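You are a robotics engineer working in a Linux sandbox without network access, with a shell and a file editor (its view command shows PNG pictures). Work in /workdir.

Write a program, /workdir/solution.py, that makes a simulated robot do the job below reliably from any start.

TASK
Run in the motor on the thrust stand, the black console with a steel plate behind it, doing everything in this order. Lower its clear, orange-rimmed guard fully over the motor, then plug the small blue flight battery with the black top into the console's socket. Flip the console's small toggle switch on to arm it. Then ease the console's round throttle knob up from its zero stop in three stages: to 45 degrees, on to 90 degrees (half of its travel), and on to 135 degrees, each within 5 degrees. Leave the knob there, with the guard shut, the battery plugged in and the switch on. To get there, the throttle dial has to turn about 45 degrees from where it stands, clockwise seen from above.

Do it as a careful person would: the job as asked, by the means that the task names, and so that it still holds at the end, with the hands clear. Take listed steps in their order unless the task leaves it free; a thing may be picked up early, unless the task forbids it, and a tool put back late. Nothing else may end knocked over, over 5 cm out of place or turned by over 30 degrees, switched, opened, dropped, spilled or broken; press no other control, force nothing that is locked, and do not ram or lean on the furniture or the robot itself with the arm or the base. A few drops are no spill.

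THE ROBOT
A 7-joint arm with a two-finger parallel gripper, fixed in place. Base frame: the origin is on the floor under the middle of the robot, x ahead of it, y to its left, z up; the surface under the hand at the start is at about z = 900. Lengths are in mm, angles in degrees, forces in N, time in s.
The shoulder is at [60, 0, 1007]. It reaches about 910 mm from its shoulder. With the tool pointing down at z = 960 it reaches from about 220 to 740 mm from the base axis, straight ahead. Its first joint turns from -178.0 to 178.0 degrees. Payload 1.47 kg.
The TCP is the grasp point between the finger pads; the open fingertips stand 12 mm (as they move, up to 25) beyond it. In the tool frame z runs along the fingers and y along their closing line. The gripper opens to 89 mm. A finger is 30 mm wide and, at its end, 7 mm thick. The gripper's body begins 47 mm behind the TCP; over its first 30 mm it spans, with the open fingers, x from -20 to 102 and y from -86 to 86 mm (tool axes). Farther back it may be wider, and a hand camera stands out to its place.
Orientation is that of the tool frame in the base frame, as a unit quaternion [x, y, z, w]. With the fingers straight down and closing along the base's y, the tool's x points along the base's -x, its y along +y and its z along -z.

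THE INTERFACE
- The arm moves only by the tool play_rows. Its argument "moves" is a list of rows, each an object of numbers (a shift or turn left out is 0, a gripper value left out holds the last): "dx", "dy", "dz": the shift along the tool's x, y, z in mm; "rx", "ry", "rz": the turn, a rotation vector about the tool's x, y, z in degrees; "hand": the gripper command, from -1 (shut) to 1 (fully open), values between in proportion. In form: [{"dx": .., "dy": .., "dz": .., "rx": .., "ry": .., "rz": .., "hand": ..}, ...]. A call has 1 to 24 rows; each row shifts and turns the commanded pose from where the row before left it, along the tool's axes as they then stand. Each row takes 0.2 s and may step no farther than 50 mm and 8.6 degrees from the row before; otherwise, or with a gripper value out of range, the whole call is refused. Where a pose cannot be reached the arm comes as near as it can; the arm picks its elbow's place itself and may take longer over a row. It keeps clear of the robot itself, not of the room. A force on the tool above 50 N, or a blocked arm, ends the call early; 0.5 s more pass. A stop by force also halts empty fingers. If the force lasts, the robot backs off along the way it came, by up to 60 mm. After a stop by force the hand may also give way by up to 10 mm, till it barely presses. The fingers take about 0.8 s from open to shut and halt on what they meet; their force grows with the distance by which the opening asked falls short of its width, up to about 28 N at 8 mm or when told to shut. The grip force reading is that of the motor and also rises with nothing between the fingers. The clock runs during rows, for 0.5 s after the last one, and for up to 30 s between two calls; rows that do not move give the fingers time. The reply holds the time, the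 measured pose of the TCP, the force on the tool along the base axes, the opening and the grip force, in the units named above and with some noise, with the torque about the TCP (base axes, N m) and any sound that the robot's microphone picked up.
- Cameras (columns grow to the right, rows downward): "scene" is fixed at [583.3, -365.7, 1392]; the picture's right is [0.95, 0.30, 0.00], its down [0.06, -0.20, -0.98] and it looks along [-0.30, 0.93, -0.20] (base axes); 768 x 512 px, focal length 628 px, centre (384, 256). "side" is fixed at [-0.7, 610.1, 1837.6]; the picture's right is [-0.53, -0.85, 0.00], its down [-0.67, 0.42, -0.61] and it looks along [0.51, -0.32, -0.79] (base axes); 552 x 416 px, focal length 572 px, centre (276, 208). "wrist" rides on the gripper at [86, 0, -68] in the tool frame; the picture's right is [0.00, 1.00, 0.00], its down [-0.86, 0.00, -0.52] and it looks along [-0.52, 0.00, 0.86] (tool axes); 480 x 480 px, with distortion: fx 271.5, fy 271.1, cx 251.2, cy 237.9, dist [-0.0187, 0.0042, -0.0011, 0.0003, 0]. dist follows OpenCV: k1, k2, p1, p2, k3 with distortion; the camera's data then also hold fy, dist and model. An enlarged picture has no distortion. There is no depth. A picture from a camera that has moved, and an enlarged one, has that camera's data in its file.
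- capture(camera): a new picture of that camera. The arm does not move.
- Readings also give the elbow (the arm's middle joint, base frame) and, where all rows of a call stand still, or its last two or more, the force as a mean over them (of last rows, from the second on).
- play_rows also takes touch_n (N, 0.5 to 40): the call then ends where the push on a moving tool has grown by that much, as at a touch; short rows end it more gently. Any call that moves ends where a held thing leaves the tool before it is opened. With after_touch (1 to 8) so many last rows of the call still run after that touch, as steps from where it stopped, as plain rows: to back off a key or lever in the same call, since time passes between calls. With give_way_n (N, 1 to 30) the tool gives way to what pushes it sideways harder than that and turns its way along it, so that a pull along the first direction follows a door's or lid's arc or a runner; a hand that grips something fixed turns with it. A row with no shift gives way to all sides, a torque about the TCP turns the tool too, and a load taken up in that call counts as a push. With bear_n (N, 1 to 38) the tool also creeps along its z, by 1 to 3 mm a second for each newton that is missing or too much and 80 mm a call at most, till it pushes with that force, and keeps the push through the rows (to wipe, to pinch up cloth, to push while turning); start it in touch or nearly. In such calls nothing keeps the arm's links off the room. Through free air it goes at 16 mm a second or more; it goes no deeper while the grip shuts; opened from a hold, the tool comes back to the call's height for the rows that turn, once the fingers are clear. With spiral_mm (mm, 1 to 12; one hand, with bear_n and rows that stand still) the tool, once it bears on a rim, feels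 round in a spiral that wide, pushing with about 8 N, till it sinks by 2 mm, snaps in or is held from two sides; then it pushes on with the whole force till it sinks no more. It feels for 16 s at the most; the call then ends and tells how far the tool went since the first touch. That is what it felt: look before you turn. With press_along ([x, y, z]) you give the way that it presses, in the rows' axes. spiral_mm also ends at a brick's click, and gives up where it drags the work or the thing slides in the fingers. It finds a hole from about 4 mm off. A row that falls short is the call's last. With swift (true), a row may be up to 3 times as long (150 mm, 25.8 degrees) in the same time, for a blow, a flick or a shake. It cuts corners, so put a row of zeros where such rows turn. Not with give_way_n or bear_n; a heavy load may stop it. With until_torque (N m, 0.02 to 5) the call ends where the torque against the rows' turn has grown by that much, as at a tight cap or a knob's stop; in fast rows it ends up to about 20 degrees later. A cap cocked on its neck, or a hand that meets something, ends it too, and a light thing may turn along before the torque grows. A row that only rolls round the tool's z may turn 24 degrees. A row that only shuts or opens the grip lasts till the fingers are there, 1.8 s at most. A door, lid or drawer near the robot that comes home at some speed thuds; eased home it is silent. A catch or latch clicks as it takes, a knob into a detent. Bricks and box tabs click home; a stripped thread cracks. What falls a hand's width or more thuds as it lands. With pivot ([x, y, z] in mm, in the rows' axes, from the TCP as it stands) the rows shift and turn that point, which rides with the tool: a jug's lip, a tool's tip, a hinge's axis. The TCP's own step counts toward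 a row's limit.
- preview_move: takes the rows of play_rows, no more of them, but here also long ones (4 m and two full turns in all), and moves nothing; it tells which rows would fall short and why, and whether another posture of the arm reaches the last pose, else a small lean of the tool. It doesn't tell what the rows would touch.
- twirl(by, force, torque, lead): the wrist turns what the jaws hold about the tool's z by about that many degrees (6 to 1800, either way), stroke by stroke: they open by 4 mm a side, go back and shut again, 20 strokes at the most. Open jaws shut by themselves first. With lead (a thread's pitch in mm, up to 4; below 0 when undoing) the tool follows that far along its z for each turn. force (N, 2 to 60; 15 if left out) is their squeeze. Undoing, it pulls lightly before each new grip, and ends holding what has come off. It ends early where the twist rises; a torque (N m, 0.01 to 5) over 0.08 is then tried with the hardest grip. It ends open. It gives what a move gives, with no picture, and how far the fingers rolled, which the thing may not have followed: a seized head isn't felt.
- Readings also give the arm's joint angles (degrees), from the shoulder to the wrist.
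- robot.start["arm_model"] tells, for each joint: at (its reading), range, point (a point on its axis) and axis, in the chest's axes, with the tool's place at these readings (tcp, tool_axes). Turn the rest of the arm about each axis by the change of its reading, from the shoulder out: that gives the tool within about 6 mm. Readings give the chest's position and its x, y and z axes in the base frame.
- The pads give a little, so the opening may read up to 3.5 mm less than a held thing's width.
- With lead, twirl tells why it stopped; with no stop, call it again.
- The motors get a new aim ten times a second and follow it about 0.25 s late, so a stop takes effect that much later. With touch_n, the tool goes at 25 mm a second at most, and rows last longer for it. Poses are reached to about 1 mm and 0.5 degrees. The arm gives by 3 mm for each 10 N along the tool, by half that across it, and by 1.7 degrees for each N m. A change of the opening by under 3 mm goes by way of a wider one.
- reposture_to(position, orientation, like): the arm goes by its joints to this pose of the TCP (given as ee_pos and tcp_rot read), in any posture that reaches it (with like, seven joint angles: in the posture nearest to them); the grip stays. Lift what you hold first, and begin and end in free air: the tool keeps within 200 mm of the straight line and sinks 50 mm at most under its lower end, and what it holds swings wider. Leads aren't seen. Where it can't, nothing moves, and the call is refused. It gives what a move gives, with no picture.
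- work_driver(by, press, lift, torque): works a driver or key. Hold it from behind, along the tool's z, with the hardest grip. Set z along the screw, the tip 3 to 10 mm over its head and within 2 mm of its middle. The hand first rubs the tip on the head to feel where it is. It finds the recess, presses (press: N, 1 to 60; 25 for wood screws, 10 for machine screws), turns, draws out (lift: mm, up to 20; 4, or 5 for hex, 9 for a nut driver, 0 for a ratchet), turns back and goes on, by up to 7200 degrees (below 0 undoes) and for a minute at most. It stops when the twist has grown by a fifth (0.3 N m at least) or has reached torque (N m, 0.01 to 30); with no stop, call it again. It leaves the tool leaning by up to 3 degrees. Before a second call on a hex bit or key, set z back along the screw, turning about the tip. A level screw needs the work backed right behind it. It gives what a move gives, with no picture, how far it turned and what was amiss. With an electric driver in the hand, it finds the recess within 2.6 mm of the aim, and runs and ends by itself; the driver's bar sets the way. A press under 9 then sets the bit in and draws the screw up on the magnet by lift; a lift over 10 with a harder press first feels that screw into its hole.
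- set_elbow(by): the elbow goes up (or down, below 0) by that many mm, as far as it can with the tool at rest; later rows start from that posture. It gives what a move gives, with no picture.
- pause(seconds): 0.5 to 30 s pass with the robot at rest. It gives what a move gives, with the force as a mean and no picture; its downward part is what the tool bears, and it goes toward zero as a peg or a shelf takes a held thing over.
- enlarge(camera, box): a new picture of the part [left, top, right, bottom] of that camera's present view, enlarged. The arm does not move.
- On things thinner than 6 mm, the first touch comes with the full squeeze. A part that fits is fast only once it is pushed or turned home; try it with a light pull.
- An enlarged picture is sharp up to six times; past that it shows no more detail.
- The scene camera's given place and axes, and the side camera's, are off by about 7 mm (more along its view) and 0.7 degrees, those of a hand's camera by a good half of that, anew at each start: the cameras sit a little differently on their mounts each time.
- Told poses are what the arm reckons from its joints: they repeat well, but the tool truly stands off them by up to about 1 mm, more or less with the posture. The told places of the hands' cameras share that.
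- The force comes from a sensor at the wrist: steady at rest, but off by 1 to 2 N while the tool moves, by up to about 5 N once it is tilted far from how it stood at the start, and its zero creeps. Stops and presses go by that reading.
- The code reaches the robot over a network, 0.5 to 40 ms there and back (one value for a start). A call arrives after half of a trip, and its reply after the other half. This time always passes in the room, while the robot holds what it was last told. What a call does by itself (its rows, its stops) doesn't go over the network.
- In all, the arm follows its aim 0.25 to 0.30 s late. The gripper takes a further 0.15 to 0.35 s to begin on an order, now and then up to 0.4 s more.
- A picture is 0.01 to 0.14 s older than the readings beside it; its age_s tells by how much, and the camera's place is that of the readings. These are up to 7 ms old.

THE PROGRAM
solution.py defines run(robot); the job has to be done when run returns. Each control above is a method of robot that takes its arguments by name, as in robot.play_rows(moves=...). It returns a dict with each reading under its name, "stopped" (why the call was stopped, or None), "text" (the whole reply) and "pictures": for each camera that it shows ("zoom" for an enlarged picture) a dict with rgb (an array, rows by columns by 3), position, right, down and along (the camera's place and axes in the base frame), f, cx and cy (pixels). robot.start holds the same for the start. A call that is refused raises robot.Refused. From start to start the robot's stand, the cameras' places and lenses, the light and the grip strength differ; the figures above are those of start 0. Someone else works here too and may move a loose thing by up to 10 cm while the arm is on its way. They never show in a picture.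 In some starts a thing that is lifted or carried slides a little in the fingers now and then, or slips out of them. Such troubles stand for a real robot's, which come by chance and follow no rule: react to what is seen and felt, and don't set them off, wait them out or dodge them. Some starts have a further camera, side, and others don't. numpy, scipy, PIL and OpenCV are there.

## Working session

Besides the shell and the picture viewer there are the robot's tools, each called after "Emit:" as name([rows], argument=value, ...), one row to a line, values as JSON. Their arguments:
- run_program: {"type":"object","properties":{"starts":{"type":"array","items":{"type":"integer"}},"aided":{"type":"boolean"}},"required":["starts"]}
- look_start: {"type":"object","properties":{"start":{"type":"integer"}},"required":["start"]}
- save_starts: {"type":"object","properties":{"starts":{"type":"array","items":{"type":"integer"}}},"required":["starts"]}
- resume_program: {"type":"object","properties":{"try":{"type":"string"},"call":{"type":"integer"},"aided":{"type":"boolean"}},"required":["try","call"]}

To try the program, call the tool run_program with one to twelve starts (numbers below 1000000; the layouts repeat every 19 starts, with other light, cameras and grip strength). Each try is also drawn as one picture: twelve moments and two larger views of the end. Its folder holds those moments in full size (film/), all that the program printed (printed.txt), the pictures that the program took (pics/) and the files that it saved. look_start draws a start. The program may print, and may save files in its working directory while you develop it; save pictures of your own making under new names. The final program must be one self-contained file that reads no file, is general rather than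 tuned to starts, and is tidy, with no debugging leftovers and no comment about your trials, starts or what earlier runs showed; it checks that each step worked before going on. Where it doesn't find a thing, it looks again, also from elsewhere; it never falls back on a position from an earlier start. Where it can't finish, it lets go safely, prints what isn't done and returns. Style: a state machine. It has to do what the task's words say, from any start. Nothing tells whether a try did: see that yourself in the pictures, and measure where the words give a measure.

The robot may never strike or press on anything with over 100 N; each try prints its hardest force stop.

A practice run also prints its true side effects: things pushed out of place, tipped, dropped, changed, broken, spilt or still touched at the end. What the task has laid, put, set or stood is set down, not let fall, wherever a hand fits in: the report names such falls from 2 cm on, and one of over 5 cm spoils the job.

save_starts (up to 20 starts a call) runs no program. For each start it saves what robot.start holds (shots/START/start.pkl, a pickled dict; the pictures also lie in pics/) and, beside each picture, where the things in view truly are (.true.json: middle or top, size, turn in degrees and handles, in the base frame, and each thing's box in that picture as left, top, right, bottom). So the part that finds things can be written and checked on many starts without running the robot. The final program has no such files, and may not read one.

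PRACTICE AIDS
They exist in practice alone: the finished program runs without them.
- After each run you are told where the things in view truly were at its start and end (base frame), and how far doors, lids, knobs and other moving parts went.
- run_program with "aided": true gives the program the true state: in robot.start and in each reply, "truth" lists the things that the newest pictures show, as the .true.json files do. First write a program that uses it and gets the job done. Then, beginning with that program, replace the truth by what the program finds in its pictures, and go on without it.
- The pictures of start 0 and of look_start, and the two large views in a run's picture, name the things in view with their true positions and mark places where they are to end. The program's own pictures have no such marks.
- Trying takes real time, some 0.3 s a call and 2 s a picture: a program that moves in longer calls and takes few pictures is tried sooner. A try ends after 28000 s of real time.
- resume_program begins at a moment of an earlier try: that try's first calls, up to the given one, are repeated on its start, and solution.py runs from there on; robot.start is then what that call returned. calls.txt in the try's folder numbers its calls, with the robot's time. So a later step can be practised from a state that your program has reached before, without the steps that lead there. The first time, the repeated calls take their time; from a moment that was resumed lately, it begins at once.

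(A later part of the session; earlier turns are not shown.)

Emit:
run_program(starts=[3,0,2,4,5,6,7,8])

```text
start 3: the program ran to its end; ended at 76 s after 49 calls; force stops 0; side effects: none; picture: runs/008_start3/film.png
truly, at the start (base frame, mm): propeller guard middle [553.0, 582.0, 1110.0], turned to 60.0 degrees (shut 0.0, open 100.0); thrust stand middle [494.0, 523.0, 923.0], turned -45.0 degrees; arming switch middle [413.0, 382.0, 951.0], turned to -0.0 degrees (shut 0.0, open 40.0); throttle dial middle [324.0, 472.0, 944.0], turned to 0.0 degrees (shut 0.0, open 180.0); flight battery middle [455.0, 243.0, 939.0], turned -45.0 degrees
truly, at the end (base frame, mm): propeller guard middle [529.0, 557.0, 985.0], turned to -0.0 degrees (shut 0.0, open 100.0); thrust stand middle [494.0, 523.0, 923.0], turned -45.0 degrees; arming switch middle [413.0, 382.0, 951.0], turned to -0.0 degrees (shut 0.0, open 40.0); throttle dial middle [324.0, 472.0, 944.0], turned to 0.0 degrees (shut 0.0, open 180.0); flight battery middle [468.0, 367.0, 975.0], turned -45.0 degrees; small anticlockwise propeller middle [616.0, 383.0, 904.0], turned -45.0 degrees; thrust stand motor middle [530.0, 559.0, 954.0], turned to -0.0 degrees (shut 0.0, open 360.0); cell tester button middle [556.0, 203.0, 923.0], slid to -0.0 (shut 0.0, open 2.0); cell tester middle [587.0, 234.0, 916.0], turned -45.0 degrees; battery tin lid middle [776.0, 445.0, 1005.0], turned to -0.0 degrees (shut 0.0, open 105.0); charger mode dial middle [737.0, 207.0, 962.0], turned to 0.0 degrees (shut 0.0, open 120.0); flight battery middle [659.0, 130.0, 939.0], turned -36.0 degrees; small anticlockwise propeller middle [253.0, 580.0, 904.0], turned 45.0 degrees; battery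 tin middle [778.0, 446.0, 950.0], turned -45.0 degrees; ultrasonic bath start button middle [244.0, 654.0, 941.0], slid to -0.0 (shut 0.0, open 2.0); charger start button middle [778.0, 163.0, 955.0], slid to -0.0 (shut 0.0, open 2.0)
truly, parts that move: propeller guard turns from 0 (shut) to 100 (open) degrees: 60 at the start, -0 to 60 on the way, -0 at the end; arming switch turns from 0 (shut) to 40 (open) degrees: -0 at the start, -0 to -0 on the way, -0 at the end; throttle dial turns from 0 (shut) to 180 (open) degrees: 0 at the start, 0 to 0 on the way, 0 at the end; thrust stand motor turns from 0 (shut) to 360 (open) degrees: -0 at the start, -0 to -0 on the way, -0 at the end; cell tester button slides from 0 (shut) to 2 (open) mm: -0 at the start, -0 to -0 on the way, -0 at the end; ultrasonic bath start button slides from 0 (shut) to 2 (open) mm: -0 at the start, -0 to -0 on the way, -0 at the end; ultrasonic bath lid turns from 0 (shut) to 100 (open) degrees: -0 at the start, -0 to -0 on the way, -0 at the end; charger mode dial turns from 0 (shut) to 120 (open) degrees: 0 at the start, 0 to 0 on the way, 0 at the end

start 0: the program ran to its end; ended at 76 s after 49 calls; force stops 0; side effects: none; picture: runs/008_start0/film.png
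truly, at the start (base frame, mm): propeller guard middle [553.0, 581.0, 1110.0], turned to 60.0 degrees (shut 0.0, open 100.0); thrust stand middle [494.0, 523.0, 923.0], turned -45.0 degrees; arming switch middle [413.0, 382.0, 951.0], turned to -0.0 degrees (shut 0.0, open 40.0); throttle dial middle [324.0, 472.0, 944.0], turned to 0.0 degrees (shut 0.0, open 180.0)
truly, at the end (base frame, mm): propeller guard middle [529.0, 557.0, 985.0], turned to -0.0 degrees (shut 0.0, open 100.0); thrust stand middle [494.0, 523.0, 923.0], turned -45.0 degrees; arming switch middle [413.0, 382.0, 951.0], turned to -0.0 degrees (shut 0.0, open 40.0); throttle dial middle [324.0, 472.0, 944.0], turned to 0.0 degrees (shut 0.0, open 180.0); flight battery middle [468.0, 366.0, 976.0], turned -45.0 degrees; small anticlockwise propeller middle [616.0, 383.0, 904.0], turned -45.0 degrees; cell tester button middle [557.0, 203.0, 923.0], slid to -0.0 (shut 0.0, open 2.0); thrust stand motor middle [530.0, 559.0, 954.0], turned to -0.0 degrees (shut 0.0, open 360.0); cell tester middle [587.0, 233.0, 916.0], turned -45.0 degrees; battery tin lid middle [777.0, 444.0, 1005.0], turned to -0.0 degrees (shut 0.0, open 105.0); charger mode dial middle [737.0, 206.0, 962.0], turned to 0.0 degrees (shut 0.0, open 120.0); flight battery middle [660.0, 130.0, 939.0], turned -36.0 degrees; small anticlockwise propeller middle [254.0, 580.0, 904.0], turned 45.0 degrees; battery tin middle [778.0, 445.0, 950.0], turned -45.0 degrees; ultrasonic bath start button middle [244.0, 654.0, 941.0], slid to -0.0 (shut 0.0, open 2.0); charger start button middle [778.0, 163.0, 955.0], slid to -0.0 (shut 0.0, open 2.0)
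truly, parts that move: propeller guard turns from 0 (shut) to 100 (open) degrees: 60 at the start, -0 to 60 on the way, -0 at the end; arming switch turns from 0 (shut) to 40 (open) degrees: -0 at the start, -0 to -0 on the way, -0 at the end; throttle dial turns from 0 (shut) to 180 (open) degrees: 0 at the start, 0 to 0 on the way, 0 at the end; thrust stand motor turns from 0 (shut) to 360 (open) degrees: -0 at the start, -0 to -0 on the way, -0 at the end; ultrasonic bath start button slides from 0 (shut) to 2 (open) mm: -0 at the start, -0 to -0 on the way, -0 at the end; cell tester button slides from 0 (shut) to 2 (open) mm: -0 at the start, -0 to -0 on the way, -0 at the end; ultrasonic bath lid turns from 0 (shut) to 100 (open) degrees: -0 at the start, -0 to -0 on the way, -0 at the end; charger mode dial turns from 0 (shut) to 120 (open) degrees: 0 at the start, 0 to 0 on the way, 0 at the end

start 2: the program ran to its end; ended at 79 s after 49 calls; force stops 0; side effects: none; picture: runs/008_start2/film.png
truly, at the start (base frame, mm): propeller guard middle [652.0, -482.0, 1110.0], turned to 60.0 degrees (shut 0.0, open 100.0); thrust stand middle [593.0, -423.0, 923.0], turned -135.0 degrees; arming switch middle [453.0, -343.0, 951.0], turned to -0.0 degrees (shut 0.0, open 40.0); throttle dial middle [543.0, -253.0, 944.0], turned to 0.0 degrees (shut 0.0, open 180.0)
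truly, at the end (base frame, mm): propeller guard middle [628.0, -458.0, 985.0], turned to -0.0 degrees (shut 0.0, open 100.0); thrust stand middle [593.0, -423.0, 923.0], turned -135.0 degrees; arming switch middle [453.0, -343.0, 951.0], turned to -0.0 degrees (shut 0.0, open 40.0); throttle dial middle [543.0, -253.0, 944.0], turned to 0.0 degrees (shut 0.0, open 180.0); flight battery middle [436.0, -396.0, 981.0], turned -135.0 degrees; small anticlockwise propeller middle [454.0, -545.0, 904.0], turned -135.0 degrees; cell tester button middle [274.0, -486.0, 923.0], slid to -0.0 (shut 0.0, open 2.0); thrust stand motor middle [629.0, -459.0, 954.0], turned to -0.0 degrees (shut 0.0, open 360.0); cell tester middle [304.0, -516.0, 916.0], turned -135.0 degrees; battery tin lid middle [515.0, -706.0, 1005.0], turned to -0.0 degrees (shut 0.0, open 105.0); charger mode dial middle [277.0, -666.0, 962.0], turned to 0.0 degrees (shut 0.0, open 120.0); flight battery middle [201.0, -589.0, 939.0], turned -126.0 degrees; small anticlockwise propeller middle [651.0, -183.0, 904.0], turned -45.0 degrees; battery tin middle [516.0, -707.0, 950.0], turned -135.0 degrees; ultrasonic bath start button middle [725.0, -173.0, 941.0], slid to -0.0 (shut 0.0, open 2.0); charger start button middle [233.0, -707.0, 955.0], slid to -0.0 (shut 0.0, open 2.0)
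truly, parts that move: propeller guard turns from 0 (shut) to 100 (open) degrees: 60 at the start, -0 to 60 on the way, -0 at the end; arming switch turns from 0 (shut) to 40 (open) degrees: -0 at the start, -0 to -0 on the way, -0 at the end; throttle dial turns from 0 (shut) to 180 (open) degrees: 0 at the start, 0 to 0 on the way, 0 at the end; thrust stand motor turns from 0 (shut) to 360 (open) degrees: -0 at the start, -0 to -0 on the way, -0 at the end; ultrasonic bath start button slides from 0 (shut) to 2 (open) mm: -0 at the start, -0 to -0 on the way, -0 at the end; cell tester button slides from 0 (shut) to 2 (open) mm: -0 at the start, -0 to -0 on the way, -0 at the end; ultrasonic bath lid turns from 0 (shut) to 100 (open) degrees: -0 at the start, -0 to -0 on the way, -0 at the end; charger mode dial turns from 0 (shut) to 120 (open) degrees: 0 at the start, 0 to 0 on the way, 0 at the end

start 4: the program ran to its end; ended at 80 s after 49 calls; force stops 0; side effects: none; picture: runs/008_start4/film.png
truly, at the start (base frame, mm): propeller guard middle [687.0, -518.0, 1110.0], turned to 60.0 degrees (shut 0.0, open 100.0); thrust stand middle [629.0, -459.0, 923.0], turned -135.0 degrees; arming switch middle [488.0, -378.0, 951.0], turned to -0.0 degrees (shut 0.0, open 40.0); throttle dial middle [578.0, -288.0, 944.0], turned to 0.0 degrees (shut 0.0, open 180.0)
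truly, at the end (base frame, mm): propeller guard middle [663.0, -494.0, 985.0], turned to -0.0 degrees (shut 0.0, open 100.0); thrust stand middle [629.0, -459.0, 923.0], turned -135.0 degrees; arming switch middle [488.0, -378.0, 951.0], turned to -0.0 degrees (shut 0.0, open 40.0); throttle dial middle [578.0, -288.0, 944.0], turned to 0.0 degrees (shut 0.0, open 180.0); flight battery middle [472.0, -432.0, 981.0], turned -135.0 degrees; small anticlockwise propeller middle [489.0, -580.0, 904.0], turned -135.0 degrees; propeller nut middle [665.0, -495.0, 971.0], turned -135.0 degrees; thrust stand motor middle [665.0, -495.0, 954.0], turned to -0.0 degrees (shut 0.0, open 360.0); cell tester button middle [309.0, -521.0, 923.0], slid to -0.0 (shut 0.0, open 2.0); cell tester middle [340.0, -551.0, 916.0], turned -135.0 degrees; battery tin lid middle [551.0, -741.0, 1005.0], turned to -0.0 degrees (shut 0.0, open 105.0); charger mode dial middle [313.0, -701.0, 962.0], turned to 0.0 degrees (shut 0.0, open 120.0); flight battery middle [236.0, -624.0, 939.0], turned -126.0 degrees; small anticlockwise propeller middle [686.0, -218.0, 904.0], turned -45.0 degrees; battery tin middle [552.0, -742.0, 950.0], turned -135.0 degrees; ultrasonic bath start button middle [760.0, -208.0, 941.0], slid to -0.0 (shut 0.0, open 2.0)
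truly, parts that move: propeller guard turns from 0 (shut) to 100 (open) degrees: 60 at the start, -0 to 60 on the way, -0 at the end; arming switch turns from 0 (shut) to 40 (open) degrees: -0 at the start, -0 to -0 on the way, -0 at the end; throttle dial turns from 0 (shut) to 180 (open) degrees: 0 at the start, 0 to 0 on the way, 0 at the end; thrust stand motor turns from 0 (shut) to 360 (open) degrees: -0 at the start, -0 to -0 on the way, -0 at the end; cell tester button slides from 0 (shut) to 2 (open) mm: -0 at the start, -0 to -0 on the way, -0 at the end; ultrasonic bath start button slides from 0 (shut) to 2 (open) mm: -0 at the start, -0 to -0 on the way, -0 at the end; ultrasonic bath lid turns from 0 (shut) to 100 (open) degrees: -0 at the start, -0 to -0 on the way, -0 at the end; charger mode dial turns from 0 (shut) to 120 (open) degrees: 0 at the start, 0 to 0 on the way, 0 at the end

start 5: the program ran to its end; ended at 82 s after 49 calls; force stops 0; side effects: none; picture: runs/008_start5/film.png
truly, at the start (base frame, mm): propeller guard middle [652.0, -482.0, 1110.0], turned to 60.0 degrees (shut 0.0, open 100.0); thrust stand middle [593.0, -423.0, 923.0], turned -135.0 degrees; arming switch middle [453.0, -343.0, 951.0], turned to -0.0 degrees (shut 0.0, open 40.0); throttle dial middle [543.0, -253.0, 944.0], turned to 0.0 degrees (shut 0.0, open 180.0)
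truly, at the end (base frame, mm): propeller guard middle [628.0, -458.0, 985.0], turned to -0.0 degrees (shut 0.0, open 100.0); thrust stand middle [593.0, -423.0, 923.0], turned -135.0 degrees; arming switch middle [453.0, -343.0, 951.0], turned to -0.0 degrees (shut 0.0, open 40.0); throttle dial middle [543.0, -253.0, 944.0], turned to 0.0 degrees (shut 0.0, open 180.0); flight battery middle [437.0, -396.0, 979.0], turned -135.0 degrees; small anticlockwise propeller middle [454.0, -545.0, 904.0], turned -135.0 degrees; thrust stand motor middle [629.0, -459.0, 954.0], turned to -0.0 degrees (shut 0.0, open 360.0); cell tester button middle [274.0, -486.0, 923.0], slid to -0.0 (shut 0.0, open 2.0); cell tester middle [304.0, -516.0, 916.0], turned -135.0 degrees; battery tin lid middle [515.0, -706.0, 1005.0], turned to -0.0 degrees (shut 0.0, open 105.0); charger mode dial middle [277.0, -666.0, 962.0], turned to 0.0 degrees (shut 0.0, open 120.0); flight battery middle [201.0, -589.0, 939.0], turned -126.0 degrees; small anticlockwise propeller middle [651.0, -183.0, 904.0], turned -45.0 degrees; battery tin middle [516.0, -707.0, 950.0], turned -135.0 degrees; ultrasonic bath start button middle [725.0, -173.0, 941.0], slid to -0.0 (shut 0.0, open 2.0); charger start button middle [233.0, -707.0, 955.0], slid to -0.0 (shut 0.0, open 2.0)
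truly, parts that move: propeller guard turns from 0 (shut) to 100 (open) degrees: 60 at the start, -0 to 60 on the way, -0 at the end; arming switch turns from 0 (shut) to 40 (open) degrees: -0 at the start, -0 to -0 on the way, -0 at the end; throttle dial turns from 0 (shut) to 180 (open) degrees: 0 at the start, 0 to 0 on the way, 0 at the end; thrust stand motor turns from 0 (shut) to 360 (open) degrees: -0 at the start, -0 to -0 on the way, -0 at the end; ultrasonic bath start button slides from 0 (shut) to 2 (open) mm: -0 at the start, -0 to -0 on the way, -0 at the end; cell tester button slides from 0 (shut) to 2 (open) mm: -0 at the start, -0 to -0 on the way, -0 at the end; ultrasonic bath lid turns from 0 (shut) to 100 (open) degrees: -0 at the start, -0 to -0 on the way, -0 at the end; battery tin lid turns from 0 (shut) to 105 (open) degrees: -0 at the start, -0 to -0 on the way, -0 at the end

start 6: the program ran to its end; ended at 78 s after 49 calls; force stops 0; side effects: none; picture: runs/008_start6/film.png
truly, at the start (base frame, mm): propeller guard middle [553.0, 582.0, 1110.0], turned to 60.0 degrees (shut 0.0, open 100.0); thrust stand middle [494.0, 523.0, 923.0], turned -45.0 degrees; arming switch middle [413.0, 382.0, 951.0], turned to -0.0 degrees (shut 0.0, open 40.0); throttle dial middle [324.0, 472.0, 944.0], turned to 0.0 degrees (shut 0.0, open 180.0)
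truly, at the end (base frame, mm): propeller guard middle [529.0, 557.0, 985.0], turned to -0.0 degrees (shut 0.0, open 100.0); thrust stand middle [494.0, 523.0, 923.0], turned -45.0 degrees; arming switch middle [413.0, 382.0, 951.0], turned to -0.0 degrees (shut 0.0, open 40.0); throttle dial middle [324.0, 472.0, 944.0], turned to 0.0 degrees (shut 0.0, open 180.0); flight battery middle [466.0, 366.0, 980.0], turned -45.0 degrees; small anticlockwise propeller middle [616.0, 383.0, 904.0], turned -45.0 degrees; cell tester button middle [556.0, 203.0, 923.0], slid to -0.0 (shut 0.0, open 2.0); thrust stand motor middle [530.0, 559.0, 954.0], turned to -0.0 degrees (shut 0.0, open 360.0); cell tester middle [587.0, 234.0, 916.0], turned -45.0 degrees; battery tin lid middle [776.0, 445.0, 1005.0], turned to -0.0 degrees (shut 0.0, open 105.0); charger mode dial middle [737.0, 207.0, 962.0], turned to 0.0 degrees (shut 0.0, open 120.0); flight battery middle [659.0, 130.0, 939.0], turned -36.0 degrees; small anticlockwise propeller middle [253.0, 580.0, 904.0], turned 45.0 degrees; battery tin middle [778.0, 446.0, 950.0], turned -45.0 degrees; ultrasonic bath start button middle [244.0, 654.0, 941.0], slid to -0.0 (shut 0.0, open 2.0); charger start button middle [778.0, 163.0, 955.0], slid to -0.0 (shut 0.0, open 2.0)
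truly, parts that move: propeller guard turns from 0 (shut) to 100 (open) degrees: 60 at the start, -0 to 60 on the way, -0 at the end; arming switch turns from 0 (shut) to 40 (open) degrees: -0 at the start, -0 to -0 on the way, -0 at the end; throttle dial turns from 0 (shut) to 180 (open) degrees: 0 at the start, 0 to 0 on the way, 0 at the end; thrust stand motor turns from 0 (shut) to 360 (open) degrees: -0 at the start, -0 to -0 on the way, -0 at the end; ultrasonic bath start button slides from 0 (shut) to 2 (open) mm: -0 at the start, -0 to -0 on the way, -0 at the end; cell tester button slides from 0 (shut) to 2 (open) mm: -0 at the start, -0 to -0 on the way, -0 at the end; ultrasonic bath lid turns from 0 (shut) to 100 (open) degrees: -0 at the start, -0 to -0 on the way, -0 at the end; battery tin lid turns from 0 (shut) to 105 (open) degrees: -0 at the start, -0 to -0 on the way, -0 at the end

start 7: the program ran to its end; ended at 77 s after 49 calls; force stops 0; side effects: none; picture: runs/008_start7/film.png
truly, at the start (base frame, mm): propeller guard middle [687.0, -518.0, 1110.0], turned to 60.0 degrees (shut 0.0, open 100.0); thrust stand middle [629.0, -459.0, 923.0], turned -135.0 degrees; arming switch middle [488.0, -378.0, 951.0], turned to -0.0 degrees (shut 0.0, open 40.0); throttle dial middle [578.0, -288.0, 944.0], turned to 0.0 degrees (shut 0.0, open 180.0)
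truly, at the end (base frame, mm): propeller guard middle [663.0, -494.0, 985.0], turned to -0.0 degrees (shut 0.0, open 100.0); thrust stand middle [629.0, -459.0, 923.0], turned -135.0 degrees; arming switch middle [488.0, -378.0, 951.0], turned to -0.0 degrees (shut 0.0, open 40.0); throttle dial middle [578.0, -288.0, 944.0], turned to 0.0 degrees (shut 0.0, open 180.0); flight battery middle [472.0, -431.0, 980.0], turned -135.0 degrees; small anticlockwise propeller middle [489.0, -580.0, 904.0], turned -135.0 degrees; thrust stand motor middle [665.0, -495.0, 954.0], turned to -0.0 degrees (shut 0.0, open 360.0); cell tester button middle [309.0, -521.0, 923.0], slid to -0.0 (shut 0.0, open 2.0); cell tester middle [340.0, -551.0, 916.0], turned -135.0 degrees; battery tin lid middle [551.0, -741.0, 1005.0], turned to -0.0 degrees (shut 0.0, open 105.0); charger mode dial middle [313.0, -701.0, 962.0], turned to 0.0 degrees (shut 0.0, open 120.0); flight battery middle [236.0, -624.0, 939.0], turned -126.0 degrees; small anticlockwise propeller middle [686.0, -218.0, 904.0], turned -45.0 degrees; battery tin middle [552.0, -742.0, 950.0], turned -135.0 degrees; ultrasonic bath start button middle [760.0, -208.0, 941.0], slid to -0.0 (shut 0.0, open 2.0); charger start button middle [269.0, -742.0, 955.0], slid to -0.0 (shut 0.0, open 2.0)
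truly, parts that move: propeller guard turns from 0 (shut) to 100 (open) degrees: 60 at the start, -0 to 60 on the way, -0 at the end; arming switch turns from 0 (shut) to 40 (open) degrees: -0 at the start, -0 to -0 on the way, -0 at the end; throttle dial turns from 0 (shut) to 180 (open) degrees: 0 at the start, 0 to 0 on the way, 0 at the end; thrust stand motor turns from 0 (shut) to 360 (open) degrees: -0 at the start, -0 to -0 on the way, -0 at the end; ultrasonic bath start button slides from 0 (shut) to 2 (open) mm: -0 at the start, -0 to -0 on the way, -0 at the end; cell tester button slides from 0 (shut) to 2 (open) mm: -0 at the start, -0 to -0 on the way, -0 at the end; ultrasonic bath lid turns from 0 (shut) to 100 (open) degrees: -0 at the start, -0 to -0 on the way, -0 at the end; charger mode dial turns from 0 (shut) to 120 (open) degrees: 0 at the start, 0 to 0 on the way, 0 at the end

start 8: the program ran to its end; ended at 79 s after 49 calls; force stops 0; side effects: none; picture: runs/008_start8/film.png
truly, at the start (base frame, mm): propeller guard middle [652.0, -482.0, 1110.0], turned to 60.0 degrees (shut 0.0, open 100.0); thrust stand middle [593.0, -423.0, 923.0], turned -135.0 degrees; arming switch middle [453.0, -343.0, 951.0], turned to -0.0 degrees (shut 0.0, open 40.0); throttle dial middle [543.0, -253.0, 944.0], turned to 0.0 degrees (shut 0.0, open 180.0)
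truly, at the end (base frame, mm): propeller guard middle [628.0, -458.0, 985.0], turned to -0.0 degrees (shut 0.0, open 100.0); thrust stand middle [593.0, -423.0, 923.0], turned -135.0 degrees; arming switch middle [453.0, -343.0, 951.0], turned to -0.0 degrees (shut 0.0, open 40.0); throttle dial middle [543.0, -253.0, 944.0], turned to 0.0 degrees (shut 0.0, open 180.0); flight battery middle [437.0, -397.0, 981.0], turned -135.0 degrees; small anticlockwise propeller middle [454.0, -545.0, 904.0], turned -135.0 degrees; propeller nut middle [629.0, -459.0, 971.0], turned -135.0 degrees; cell tester button middle [274.0, -486.0, 923.0], slid to -0.0 (shut 0.0, open 2.0); thrust stand motor middle [629.0, -459.0, 954.0], turned to -0.0 degrees (shut 0.0, open 360.0); cell tester middle [304.0, -516.0, 916.0], turned -135.0 degrees; battery tin lid middle [515.0, -706.0, 1005.0], turned to -0.0 degrees (shut 0.0, open 105.0); charger mode dial middle [277.0, -666.0, 962.0], turned to 0.0 degrees (shut 0.0, open 120.0); flight battery middle [201.0, -589.0, 939.0], turned -126.0 degrees; small anticlockwise propeller middle [651.0, -183.0, 904.0], turned -45.0 degrees; battery tin middle [516.0, -707.0, 950.0], turned -135.0 degrees; ultrasonic bath start button middle [725.0, -173.0, 941.0], slid to -0.0 (shut 0.0, open 2.0)
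truly, parts that move: propeller guard turns from 0 (shut) to 100 (open) degrees: 60 at the start, -0 to 60 on the way, -0 at the end; arming switch turns from 0 (shut) to 40 (open) degrees: -0 at the start, -0 to -0 on the way, -0 at the end; throttle dial turns from 0 (shut) to 180 (open) degrees: 0 at the start, 0 to 0 on the way, 0 at the end; thrust stand motor turns from 0 (shut) to 360 (open) degrees: -0 at the start, -0 to -0 on the way, -0 at the end; ultrasonic bath start button slides from 0 (shut) to 2 (open) mm: -0 at the start, -0 to -0 on the way, -0 at the end; cell tester button slides from 0 (shut) to 2 (open) mm: -0 at the start, -0 to -0 on the way, -0 at the end; ultrasonic bath lid turns from 0 (shut) to 100 (open) degrees: -0 at the start, -0 to -0 on the way, -0 at the end; charger mode dial turns from 0 (shut) to 120 (open) degrees: 0 at the start, 0 to 0 on the way, 0 at the end
```

```bash
cd /workdir; for d in runs/008_start*; do echo "== $d"; grep -vE "^STATE|^stand|^guard|^bar|^None \[.{1,16}\] *$|^cand" $d/log.txt | sed 's/stopped in row [0-9]*: //' | tr -s ' ' | tr '\n' ';'; echo; done
```

```text
== runs/008_start0
the force on the tool [-0.3 4.8 0.3] [ -0.9 -102.7 106.3];battery 0.9 0.89 [ 169.8 -230.2 -0.6] [-0.1 -0.1 -0.1];foot 0.86 [ 169.7 -230.3 -0.4];width 34.9;lifted 34.9 65.3;over 34.9 67.4;hold 0.84 [-0.2 -1. -0.9] [0.1 0.6 0.2] 34.9 [ 0.3 0.2 -1.8];hold 0.84 [0.1 0. 1. ] [-0.1 -0.1 0.1] 34.9 [ 0. -0.1 -1.9];the force on the tool [ 0.8 0.8 -0.6] [ 1.4 -0.2 -1.3] snap 34.9;seated 0.87 [ 0.3 0.8 -0.2] [-0. -0.2 -0.3];
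== runs/008_start2
the force on the tool [1.3 0.4 0.8] [ 0.1 -102. 105.1];battery 0.89 0.87 [ 169.1 -230.1 1.2] [-0.3 -0.1 -0.3];foot 0.86 [ 169. -229.1 1.1];width 34.8;lifted 34.8 68.2;over 34.8 70.3;hold 0.84 [-0.1 -1.1 -2.1] [-0.1 0.6 0.2] 34.8 [ 0.1 0. -1.6];hold 0.84 [ 0.2 0.2 -0.1] [-0.2 -0. -0.1] 34.8 [ 0.1 0. -1.6];the force on the tool [0.3 1. 3.9] [0. 0. 0.6] 34.8;seated 0.87 [-0.1 0.4 3.8] [ 0.4 -0.2 -0.2];
== runs/008_start3
the force on the tool [-0.7 1. 0.5] [ -0.8 -102.8 105.4];battery 0.9 0.88 [ 169.2 -231.5 -0.1] [-0.1 -0.2 -0.1];foot 0.86 [ 169.2 -231.5 -0.5];width 34.8;lifted 34.8 65.7;over 34.8 67.8;hold 0.84 [ 0.2 -0.4 -0.9] [-0. 0.6 0. ] 34.8 [ 0. -0.1 -1.7];hold 0.84 [-0.1 0.1 -0. ] [-0.1 -0. 0. ] 34.8 [-0.6 0.2 -1.7];None [ 0.2 0.4 -0.9] [-1.7 -1.9 5.7] 34.8;seated 0.87 [ 1.4 0.4 -0.2] [ 0. -0.9 0.3];
== runs/008_start4
the force on the tool [ 0.7 -0.2 1.4] [ -0.9 -102.5 105.5];battery 0.87 0.85 [ 169.5 -230. -0.6] [0. 0. 0.];foot 0.86 [ 169.1 -230.2 -0.3];width 35.1;lifted 35.1 68.3;over 35.1 70.5;hold 0.84 [ 0.4 -0.4 -0.1] [0.3 0.6 0.1] 35.1 [ 0.2 -0.2 -1.6];hold 0.84 [-0.1 -0.2 0. ] [-0.1 0.1 -0. ] 35.1 [-0.2 0.3 -1.5];None [0.3 0.8 4.6] [-0.5 1.1 11.6] 35.1;seated 0.82 [-1.7 0.6 5.6] [ 0.5 1.1 -0.2];
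== runs/008_start5
the force on the tool [ 0.8 -0.2 1.1] [ -0.5 -102.5 102.9];battery 0.89 0.89 [ 169.1 -231.4 -1.1] [-0. 0.2 -0.1];foot 0.86 [ 169.5 -231.2 -1. ];width 34.7;lifted 34.7 70.9;over 34.7 73.1;hold 0.84 [-0. 0.4 -0.6] [-0.2 0.4 -0.2] 34.7 [ 0.1 -0.2 -1.7];hold 0.84 [-0.1 0.3 0. ] [ 0. 0.1 -0.1] 34.7 [ 0.1 0.2 -1.7];None [-0. -0.9 2.2] [-2.8 2.7 7.9] 34.7;seated 0.87 [-0.5 -1.1 2.8] [ 0. -0.6 0.3];
== runs/008_start6
the force on the tool [0.6 1.4 0. ] [ -0.8 -102.1 105.5];battery 0.86 0.85 [ 169.4 -229.4 -0.1] [-0. -0.1 0.1];foot 0.86 [ 169.1 -229.5 0.2];width 34.8;lifted 34.8 66.1;over 34.8 68.3;hold 0.84 [-0.1 -1. -0.4] [-0. 0.5 0.1] 34.8 [ 0.2 -0.2 -1.5];hold 0.84 [-0. -0.2 0.4] [-0.2 0. 0.2] 34.8 [-0.1 -0.1 -1.7];the force on the tool [0.4 0.4 4.9] [ 0.2 -0.2 0.1] 34.8;seated 0.86 [0.3 0.4 5.3] [ 0.3 -0.4 0.2];
== runs/008_start7
the force on the tool [ 2. 1. -1.8] [ -1. -102.1 103.9];battery 0.88 0.84 [ 170.1 -230.8 -1.3] [-0.1 1. -0.8];foot 0.86 [ 170.1 -229.8 -0.5];width 34.8;lifted 34.8 66.0;over 34.8 68.1;hold 0.84 [-1. -0.7 -0.5] [-0.2 0.5 0.2] 34.8 [ 0. 0.1 -1.7];hold 0.84 [ 0.2 -0.4 -0.3] [-0.1 -0.1 -0. ] 34.8 [ 0.7 0.1 -1.1];None [ 0.4 -0. 4. ] [-2.4 1.8 11.6] 34.8;seated 0.87 [ 0.7 -0.2 4.2] [ 0.3 -0.8 -0. ];
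== runs/008_start8
the force on the tool [ 0.3 -0.2 1.4] [ -0.2 -102.4 103.9];battery 0.88 0.85 [ 169.1 -229.4 -1.6] [ 0.1 0.5 -0.1];foot 0.86 [ 169.5 -229.4 -1.1];width 34.7;lifted 34.7 68.5;over 34.7 70.8;hold 0.84 [-0.6 -0.3 -0.2] [-0. 0.6 0. ] 34.7 [-0.4 0. -2.3];hold 0.84 [-0. 0.3 0.2] [-0. 0. -0.] 34.7 [ 0. 0.2 -2.4];None [-0.1 1.4 4.2] [-1.3 2.6 10.8] 34.7;seated 0.87 [-0. 1.2 4.6] [ 0.4 -0.4 0.1];
```

```bash
cd /workdir && cat dev/build.sh dev/quiet.py && wc -l src/*.py && cat src/a_head.py src/b_view.py
```

```text
#!/bin/bash
cd /workdir; cat src/[a-z]_*.py > solution.py
[ -n "$1" ] && cat "$@" >> solution.py
python3 -m py_compile solution.py && wc -l solution.py


import builtins
np.set_printoptions(precision=1, suppress=True)
_log = open('log.txt', 'w')
def print(*a):
    builtins.print(*[round(x, 2) if isinstance(x, float) else (x[:40] if isinstance(x, str) and x.startswith('stopped') else x) for x in a], file=_log, flush=True)
  130 src/a_head.py
   88 src/b_view.py
  172 src/c_stand.py
  206 src/d_battery.py
  108 src/e_arm.py
  220 src/f_job.py
  924 total
"""Run in the motor on the thrust stand.

A state machine finds the console, calibrates the hand camera on its markings, lowers the guard,
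plugs in the battery, arms the switch and turns the throttle knob up in three stages.

Lengths are in mm, angles in degrees. The stand's frame has its origin on the bench under the
middle of the stand, x to the operator's right, y away from the operator and z up. The battery's
frame has its origin in the middle of its foot, z toward its top and y toward its yellow key.
"""
import itertools

import cv2
import numpy as np
from scipy.ndimage import gaussian_filter1d, map_coordinates
from scipy.optimize import least_squares
from scipy.spatial.transform import Rotation

X, Y, Z = np.eye(3)

# The robot.
BENCH_Z = 900.0
SHOULDER = np.array([60.0, 0.0, 1007.0])
FULL_OPENING = 88.8
CAMERA_IN_TOOL = np.array([86.0, 0.0, -68.0])
CLEAR_SIGHT = np.array([-0.36, 0.0, 0.933])

# The thrust stand, in its own frame. Markings are (middle x, middle y, half width, half depth).
PANEL_Z = 36.0
PANEL = (-2.0, -134.0, 123.0, 55.0)
DISPLAY = (-12.35, -129.15, 34.55, 13.65)
CONTACTS = (91.1, -134.1, 8.3, 4.4)
TITLE = (-79.5, -86.6, 24.0, 3.0)
WARNING = (-1.0, -86.6, 44.0, 3.0)
WORDS = ((-108.2, -156.05, 7.0, 2.0), (-85.55, -133.2, 7.0, 2.0), (-62.7, -156.1, 7.0, 2.0),
         (41.2, -164.5, 6.5, 1.7), (41.2, -139.55, 6.5, 1.3))
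SOCKET = np.array([91.1, -134.1, PANEL_Z])
SOCKET_DEPTH = 12.0
SWITCH_PIVOT = np.array([41.2, -152.0, 39.0])
SWITCH_LEAN = 20.0
KNOB_TOP = np.array([-85.5, -156.05, 52.0])
KNOB_WIDTH = 22.5
HINGE = np.array([0.0, 174.0, 118.0])
HANDLE_FROM_HINGE = np.array([0.0, -271.0, -23.5])
RIM_CORNER = np.array([119.5, -243.0, -3.7])

# The battery, in its own frame. Boxes are (lower corner, upper corner).
BODY = (np.array([-19.0, -17.0, 0.0]), np.array([19.0, 17.0, 74.5]))
TOP_PLUG = (np.array([3.0, -7.0, 74.5]), np.array([11.0, 7.0, 79.0]))
KEY = (np.array([-4.0, 17.0, 2.0]), np.array([4.0, 24.0, 18.0]))
BODY_MIDDLE = (BODY[0] + BODY[1]) / 2

THROTTLE_STAGES = (45.0, 90.0, 135.0)


# ---------------------------------------------------------------- geometry

def turn(axis, degrees):
    """Rotation matrix about an axis."""
    return Rotation.from_rotvec(np.asarray(axis, float) * degrees, degrees=True).as_matrix()


def turn_between(first, second):
    """Rotation vector, in the first one's axes, that takes one orientation to another."""
    return Rotation.from_matrix(first.T @ second).as_rotvec(degrees=True)


def unit(vector):
    return vector / np.linalg.norm(vector, axis=-1, keepdims=True)


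def wrap(degrees):
    return (degrees + 180.0) % 360.0 - 180.0


def bearing(vector):
    return float(np.degrees(np.arctan2(vector[1], vector[0])))


def corners(box):
    return np.array(list(itertools.product(*zip(*box))))


def ramp(values, low, high):
    return np.clip((values - low) / (high - low), 0.0, 1.0)


class Pose:
    """A frame: its origin and its axes (columns) in a parent frame."""

    def __init__(self, origin, axes):
        self.origin = np.array(origin, float)
        self.axes = np.array(axes, float)

    def __call__(self, points):
        return np.asarray(points, float) @ self.axes.T + self.origin

    def __mul__(self, child):
        return Pose(self(child.origin), self.axes @ child.axes)

    def inverse(self):
        return Pose(-self.origin @ self.axes, self.axes.T)

    def shifted(self, shift):
        """Moved along the parent's axes."""
        return Pose(self.origin + shift, self.axes)

    def nudged(self, change):
        """Moved and turned in its own axes by (shift, rotation vector)."""
        return self * Pose(change[:3], turn(change[3:6], 1.0))

    def tilt(self):
        return float(np.degrees(np.arccos(np.clip(self.axes[2, 2], -1.0, 1.0))))


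def hand_axes(spin, pitch=0.0):
    """Tool axes in the stand's frame: fingers down and camera toward the operator, then spun
    about the vertical and pitched so that the fingers point away from the operator."""
    return turn(X, pitch) @ turn(Z, spin) @ np.array([-Y, -X, -Z]).T


def looking_at(target, axes, distance):
    """The tool pose that has the target in the clear part of the hand camera's picture."""
    return Pose(target - axes @ (CLEAR_SIGHT * distance + CAMERA_IN_TOOL), axes)


def guard_frame(angle):
    """The guard's frame, at its hinge, in the stand's frame."""
    return Pose(HINGE, turn(X, -angle))


# ---------------------------------------------------------------- pictures

class View:
    """A picture with its camera. The mount error is (shift, rotation vector, focal percent)."""

    def __init__(self, picture, mount=np.zeros(7)):
        self.rgb = np.asarray(picture["rgb"], np.float32)[..., :3]
        axes = np.array([picture["right"], picture["down"], picture["along"]], float).T
        self.told = Pose(picture["position"], Rotation.from_matrix(axes).as_matrix())
        self.focal = np.array([picture["f"], picture.get("fy", picture["f"])], float)
        self.centre = np.array([picture["cx"], picture["cy"]], float)
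        self.distortion = np.array(picture.get("dist", np.zeros(5)), float)
        self.size = np.array(self.rgb.shape[1::-1])
        self.remount(mount)

    def remount(self, mount):
        self.camera = self.told.nudged(mount)
        self.scale = self.focal * (1.0 + mount[6] / 100.0)

    def project(self, points):
        """Pixels of points in the base frame; far outside the picture for points out of view."""
        local = (np.asarray(points, float) - self.camera.origin) @ self.camera.axes
        flat = np.clip(local[..., :2] / np.maximum(local[..., 2:], 1e-3), -3.0, 3.0)
        if self.distortion.any():
            k1, k2, p1, p2 = self.distortion[:4]
            r2 = (flat ** 2).sum(-1, keepdims=True)
            flat = (flat * (1.0 + k1 * r2 + k2 * r2 ** 2 + 2.0 * (flat @ [p2, p1])[..., None])
                    + r2 * [p2, p1])
        return flat * self.scale + self.centre

    def on_level(self, pixel, height):
        """The point at that height which a pixel shows."""
        matrix = np.array([[self.scale[0], 0, self.centre[0]], [0, self.scale[1], self.centre[1]],
                           [0, 0, 1.0]])
        flat = cv2.undistortPoints(np.array([[pixel]], float), matrix, self.distortion)[0, 0]
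        ray = self.camera.axes @ [flat[0], flat[1], 1.0]
        return self.camera.origin + ray * (height - self.camera.origin[2]) / min(ray[2], -1e-3)

    def pixels_per_mm(self, point):
        return self.scale[0] / max((point - self.camera.origin) @ self.camera.axes[:, 2], 1.0)

    def shows(self, pixels):
        return ((pixels >= 0) & (pixels <= self.size - 1)).all(-1)

    def plan(self, frame, window, height, step):
        """A level window (middle x, middle y, half width, half depth) of a frame as seen from
        straight above: the picture and the x and y of its pixels."""
        xs, ys = np.meshgrid(window[0] + np.arange(-window[2], window[2] + step / 2, step),
                             window[1] + np.arange(-window[3], window[3] + step / 2, step))
        pixels = self.project(frame(np.dstack([xs, ys, np.full_like(xs, height)])))
        return cv2.remap(self.rgb, pixels.astype(np.float32), None, cv2.INTER_LINEAR), xs, ys


def sample(channel, pixels):
    return map_coordinates(channel, [pixels[..., 1], pixels[..., 0]], order=1, mode="nearest")


def brightness(rgb):
    return rgb.mean(-1)


def yellowness(rgb):
    return (rgb[..., 0] + rgb[..., 1]) / 2 - rgb[..., 2]


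def blueness(rgb):
    return rgb[..., 2] - rgb[..., :2].max(-1)


def orangeness(rgb):
    return (rgb[..., 0] - 1.3 * rgb[..., 1] + 0.3 * rgb[..., 2]) / (rgb.sum(-1) + 40.0)


def find_edges(channel, pixels, normals, reach, least_step):
    """Look along each normal for the place where the channel falls most steeply.
    Returns those places and which of them are real edges."""
    offsets = np.arange(-reach - 3.0, reach + 3.01, 0.5)
    profiles = sample(channel, pixels[:, None] + offsets[:, None] * normals[:, None])
    falls = -gaussian_filter1d(profiles, 2.0, axis=1, order=1)
    nearness = 1.0 - 0.5 * (offsets / offsets[-1]) ** 2
    best = (falls * nearness)[:, 6:-6].argmax(1) + 6
    rows = np.arange(len(pixels))
    before, peak, after = (falls[rows, best + k] for k in (-1, 0, 1))
    fraction = np.clip((after - before) / np.maximum(2 * (2 * peak - before - after), 1e-6), -1, 1)
    found = (profiles[rows, best - 6] - profiles[rows, best + 6] > least_step) & (abs(fraction) < 1)
    return pixels + (offsets[best] + 0.5 * fraction)[:, None] * normals, found
```

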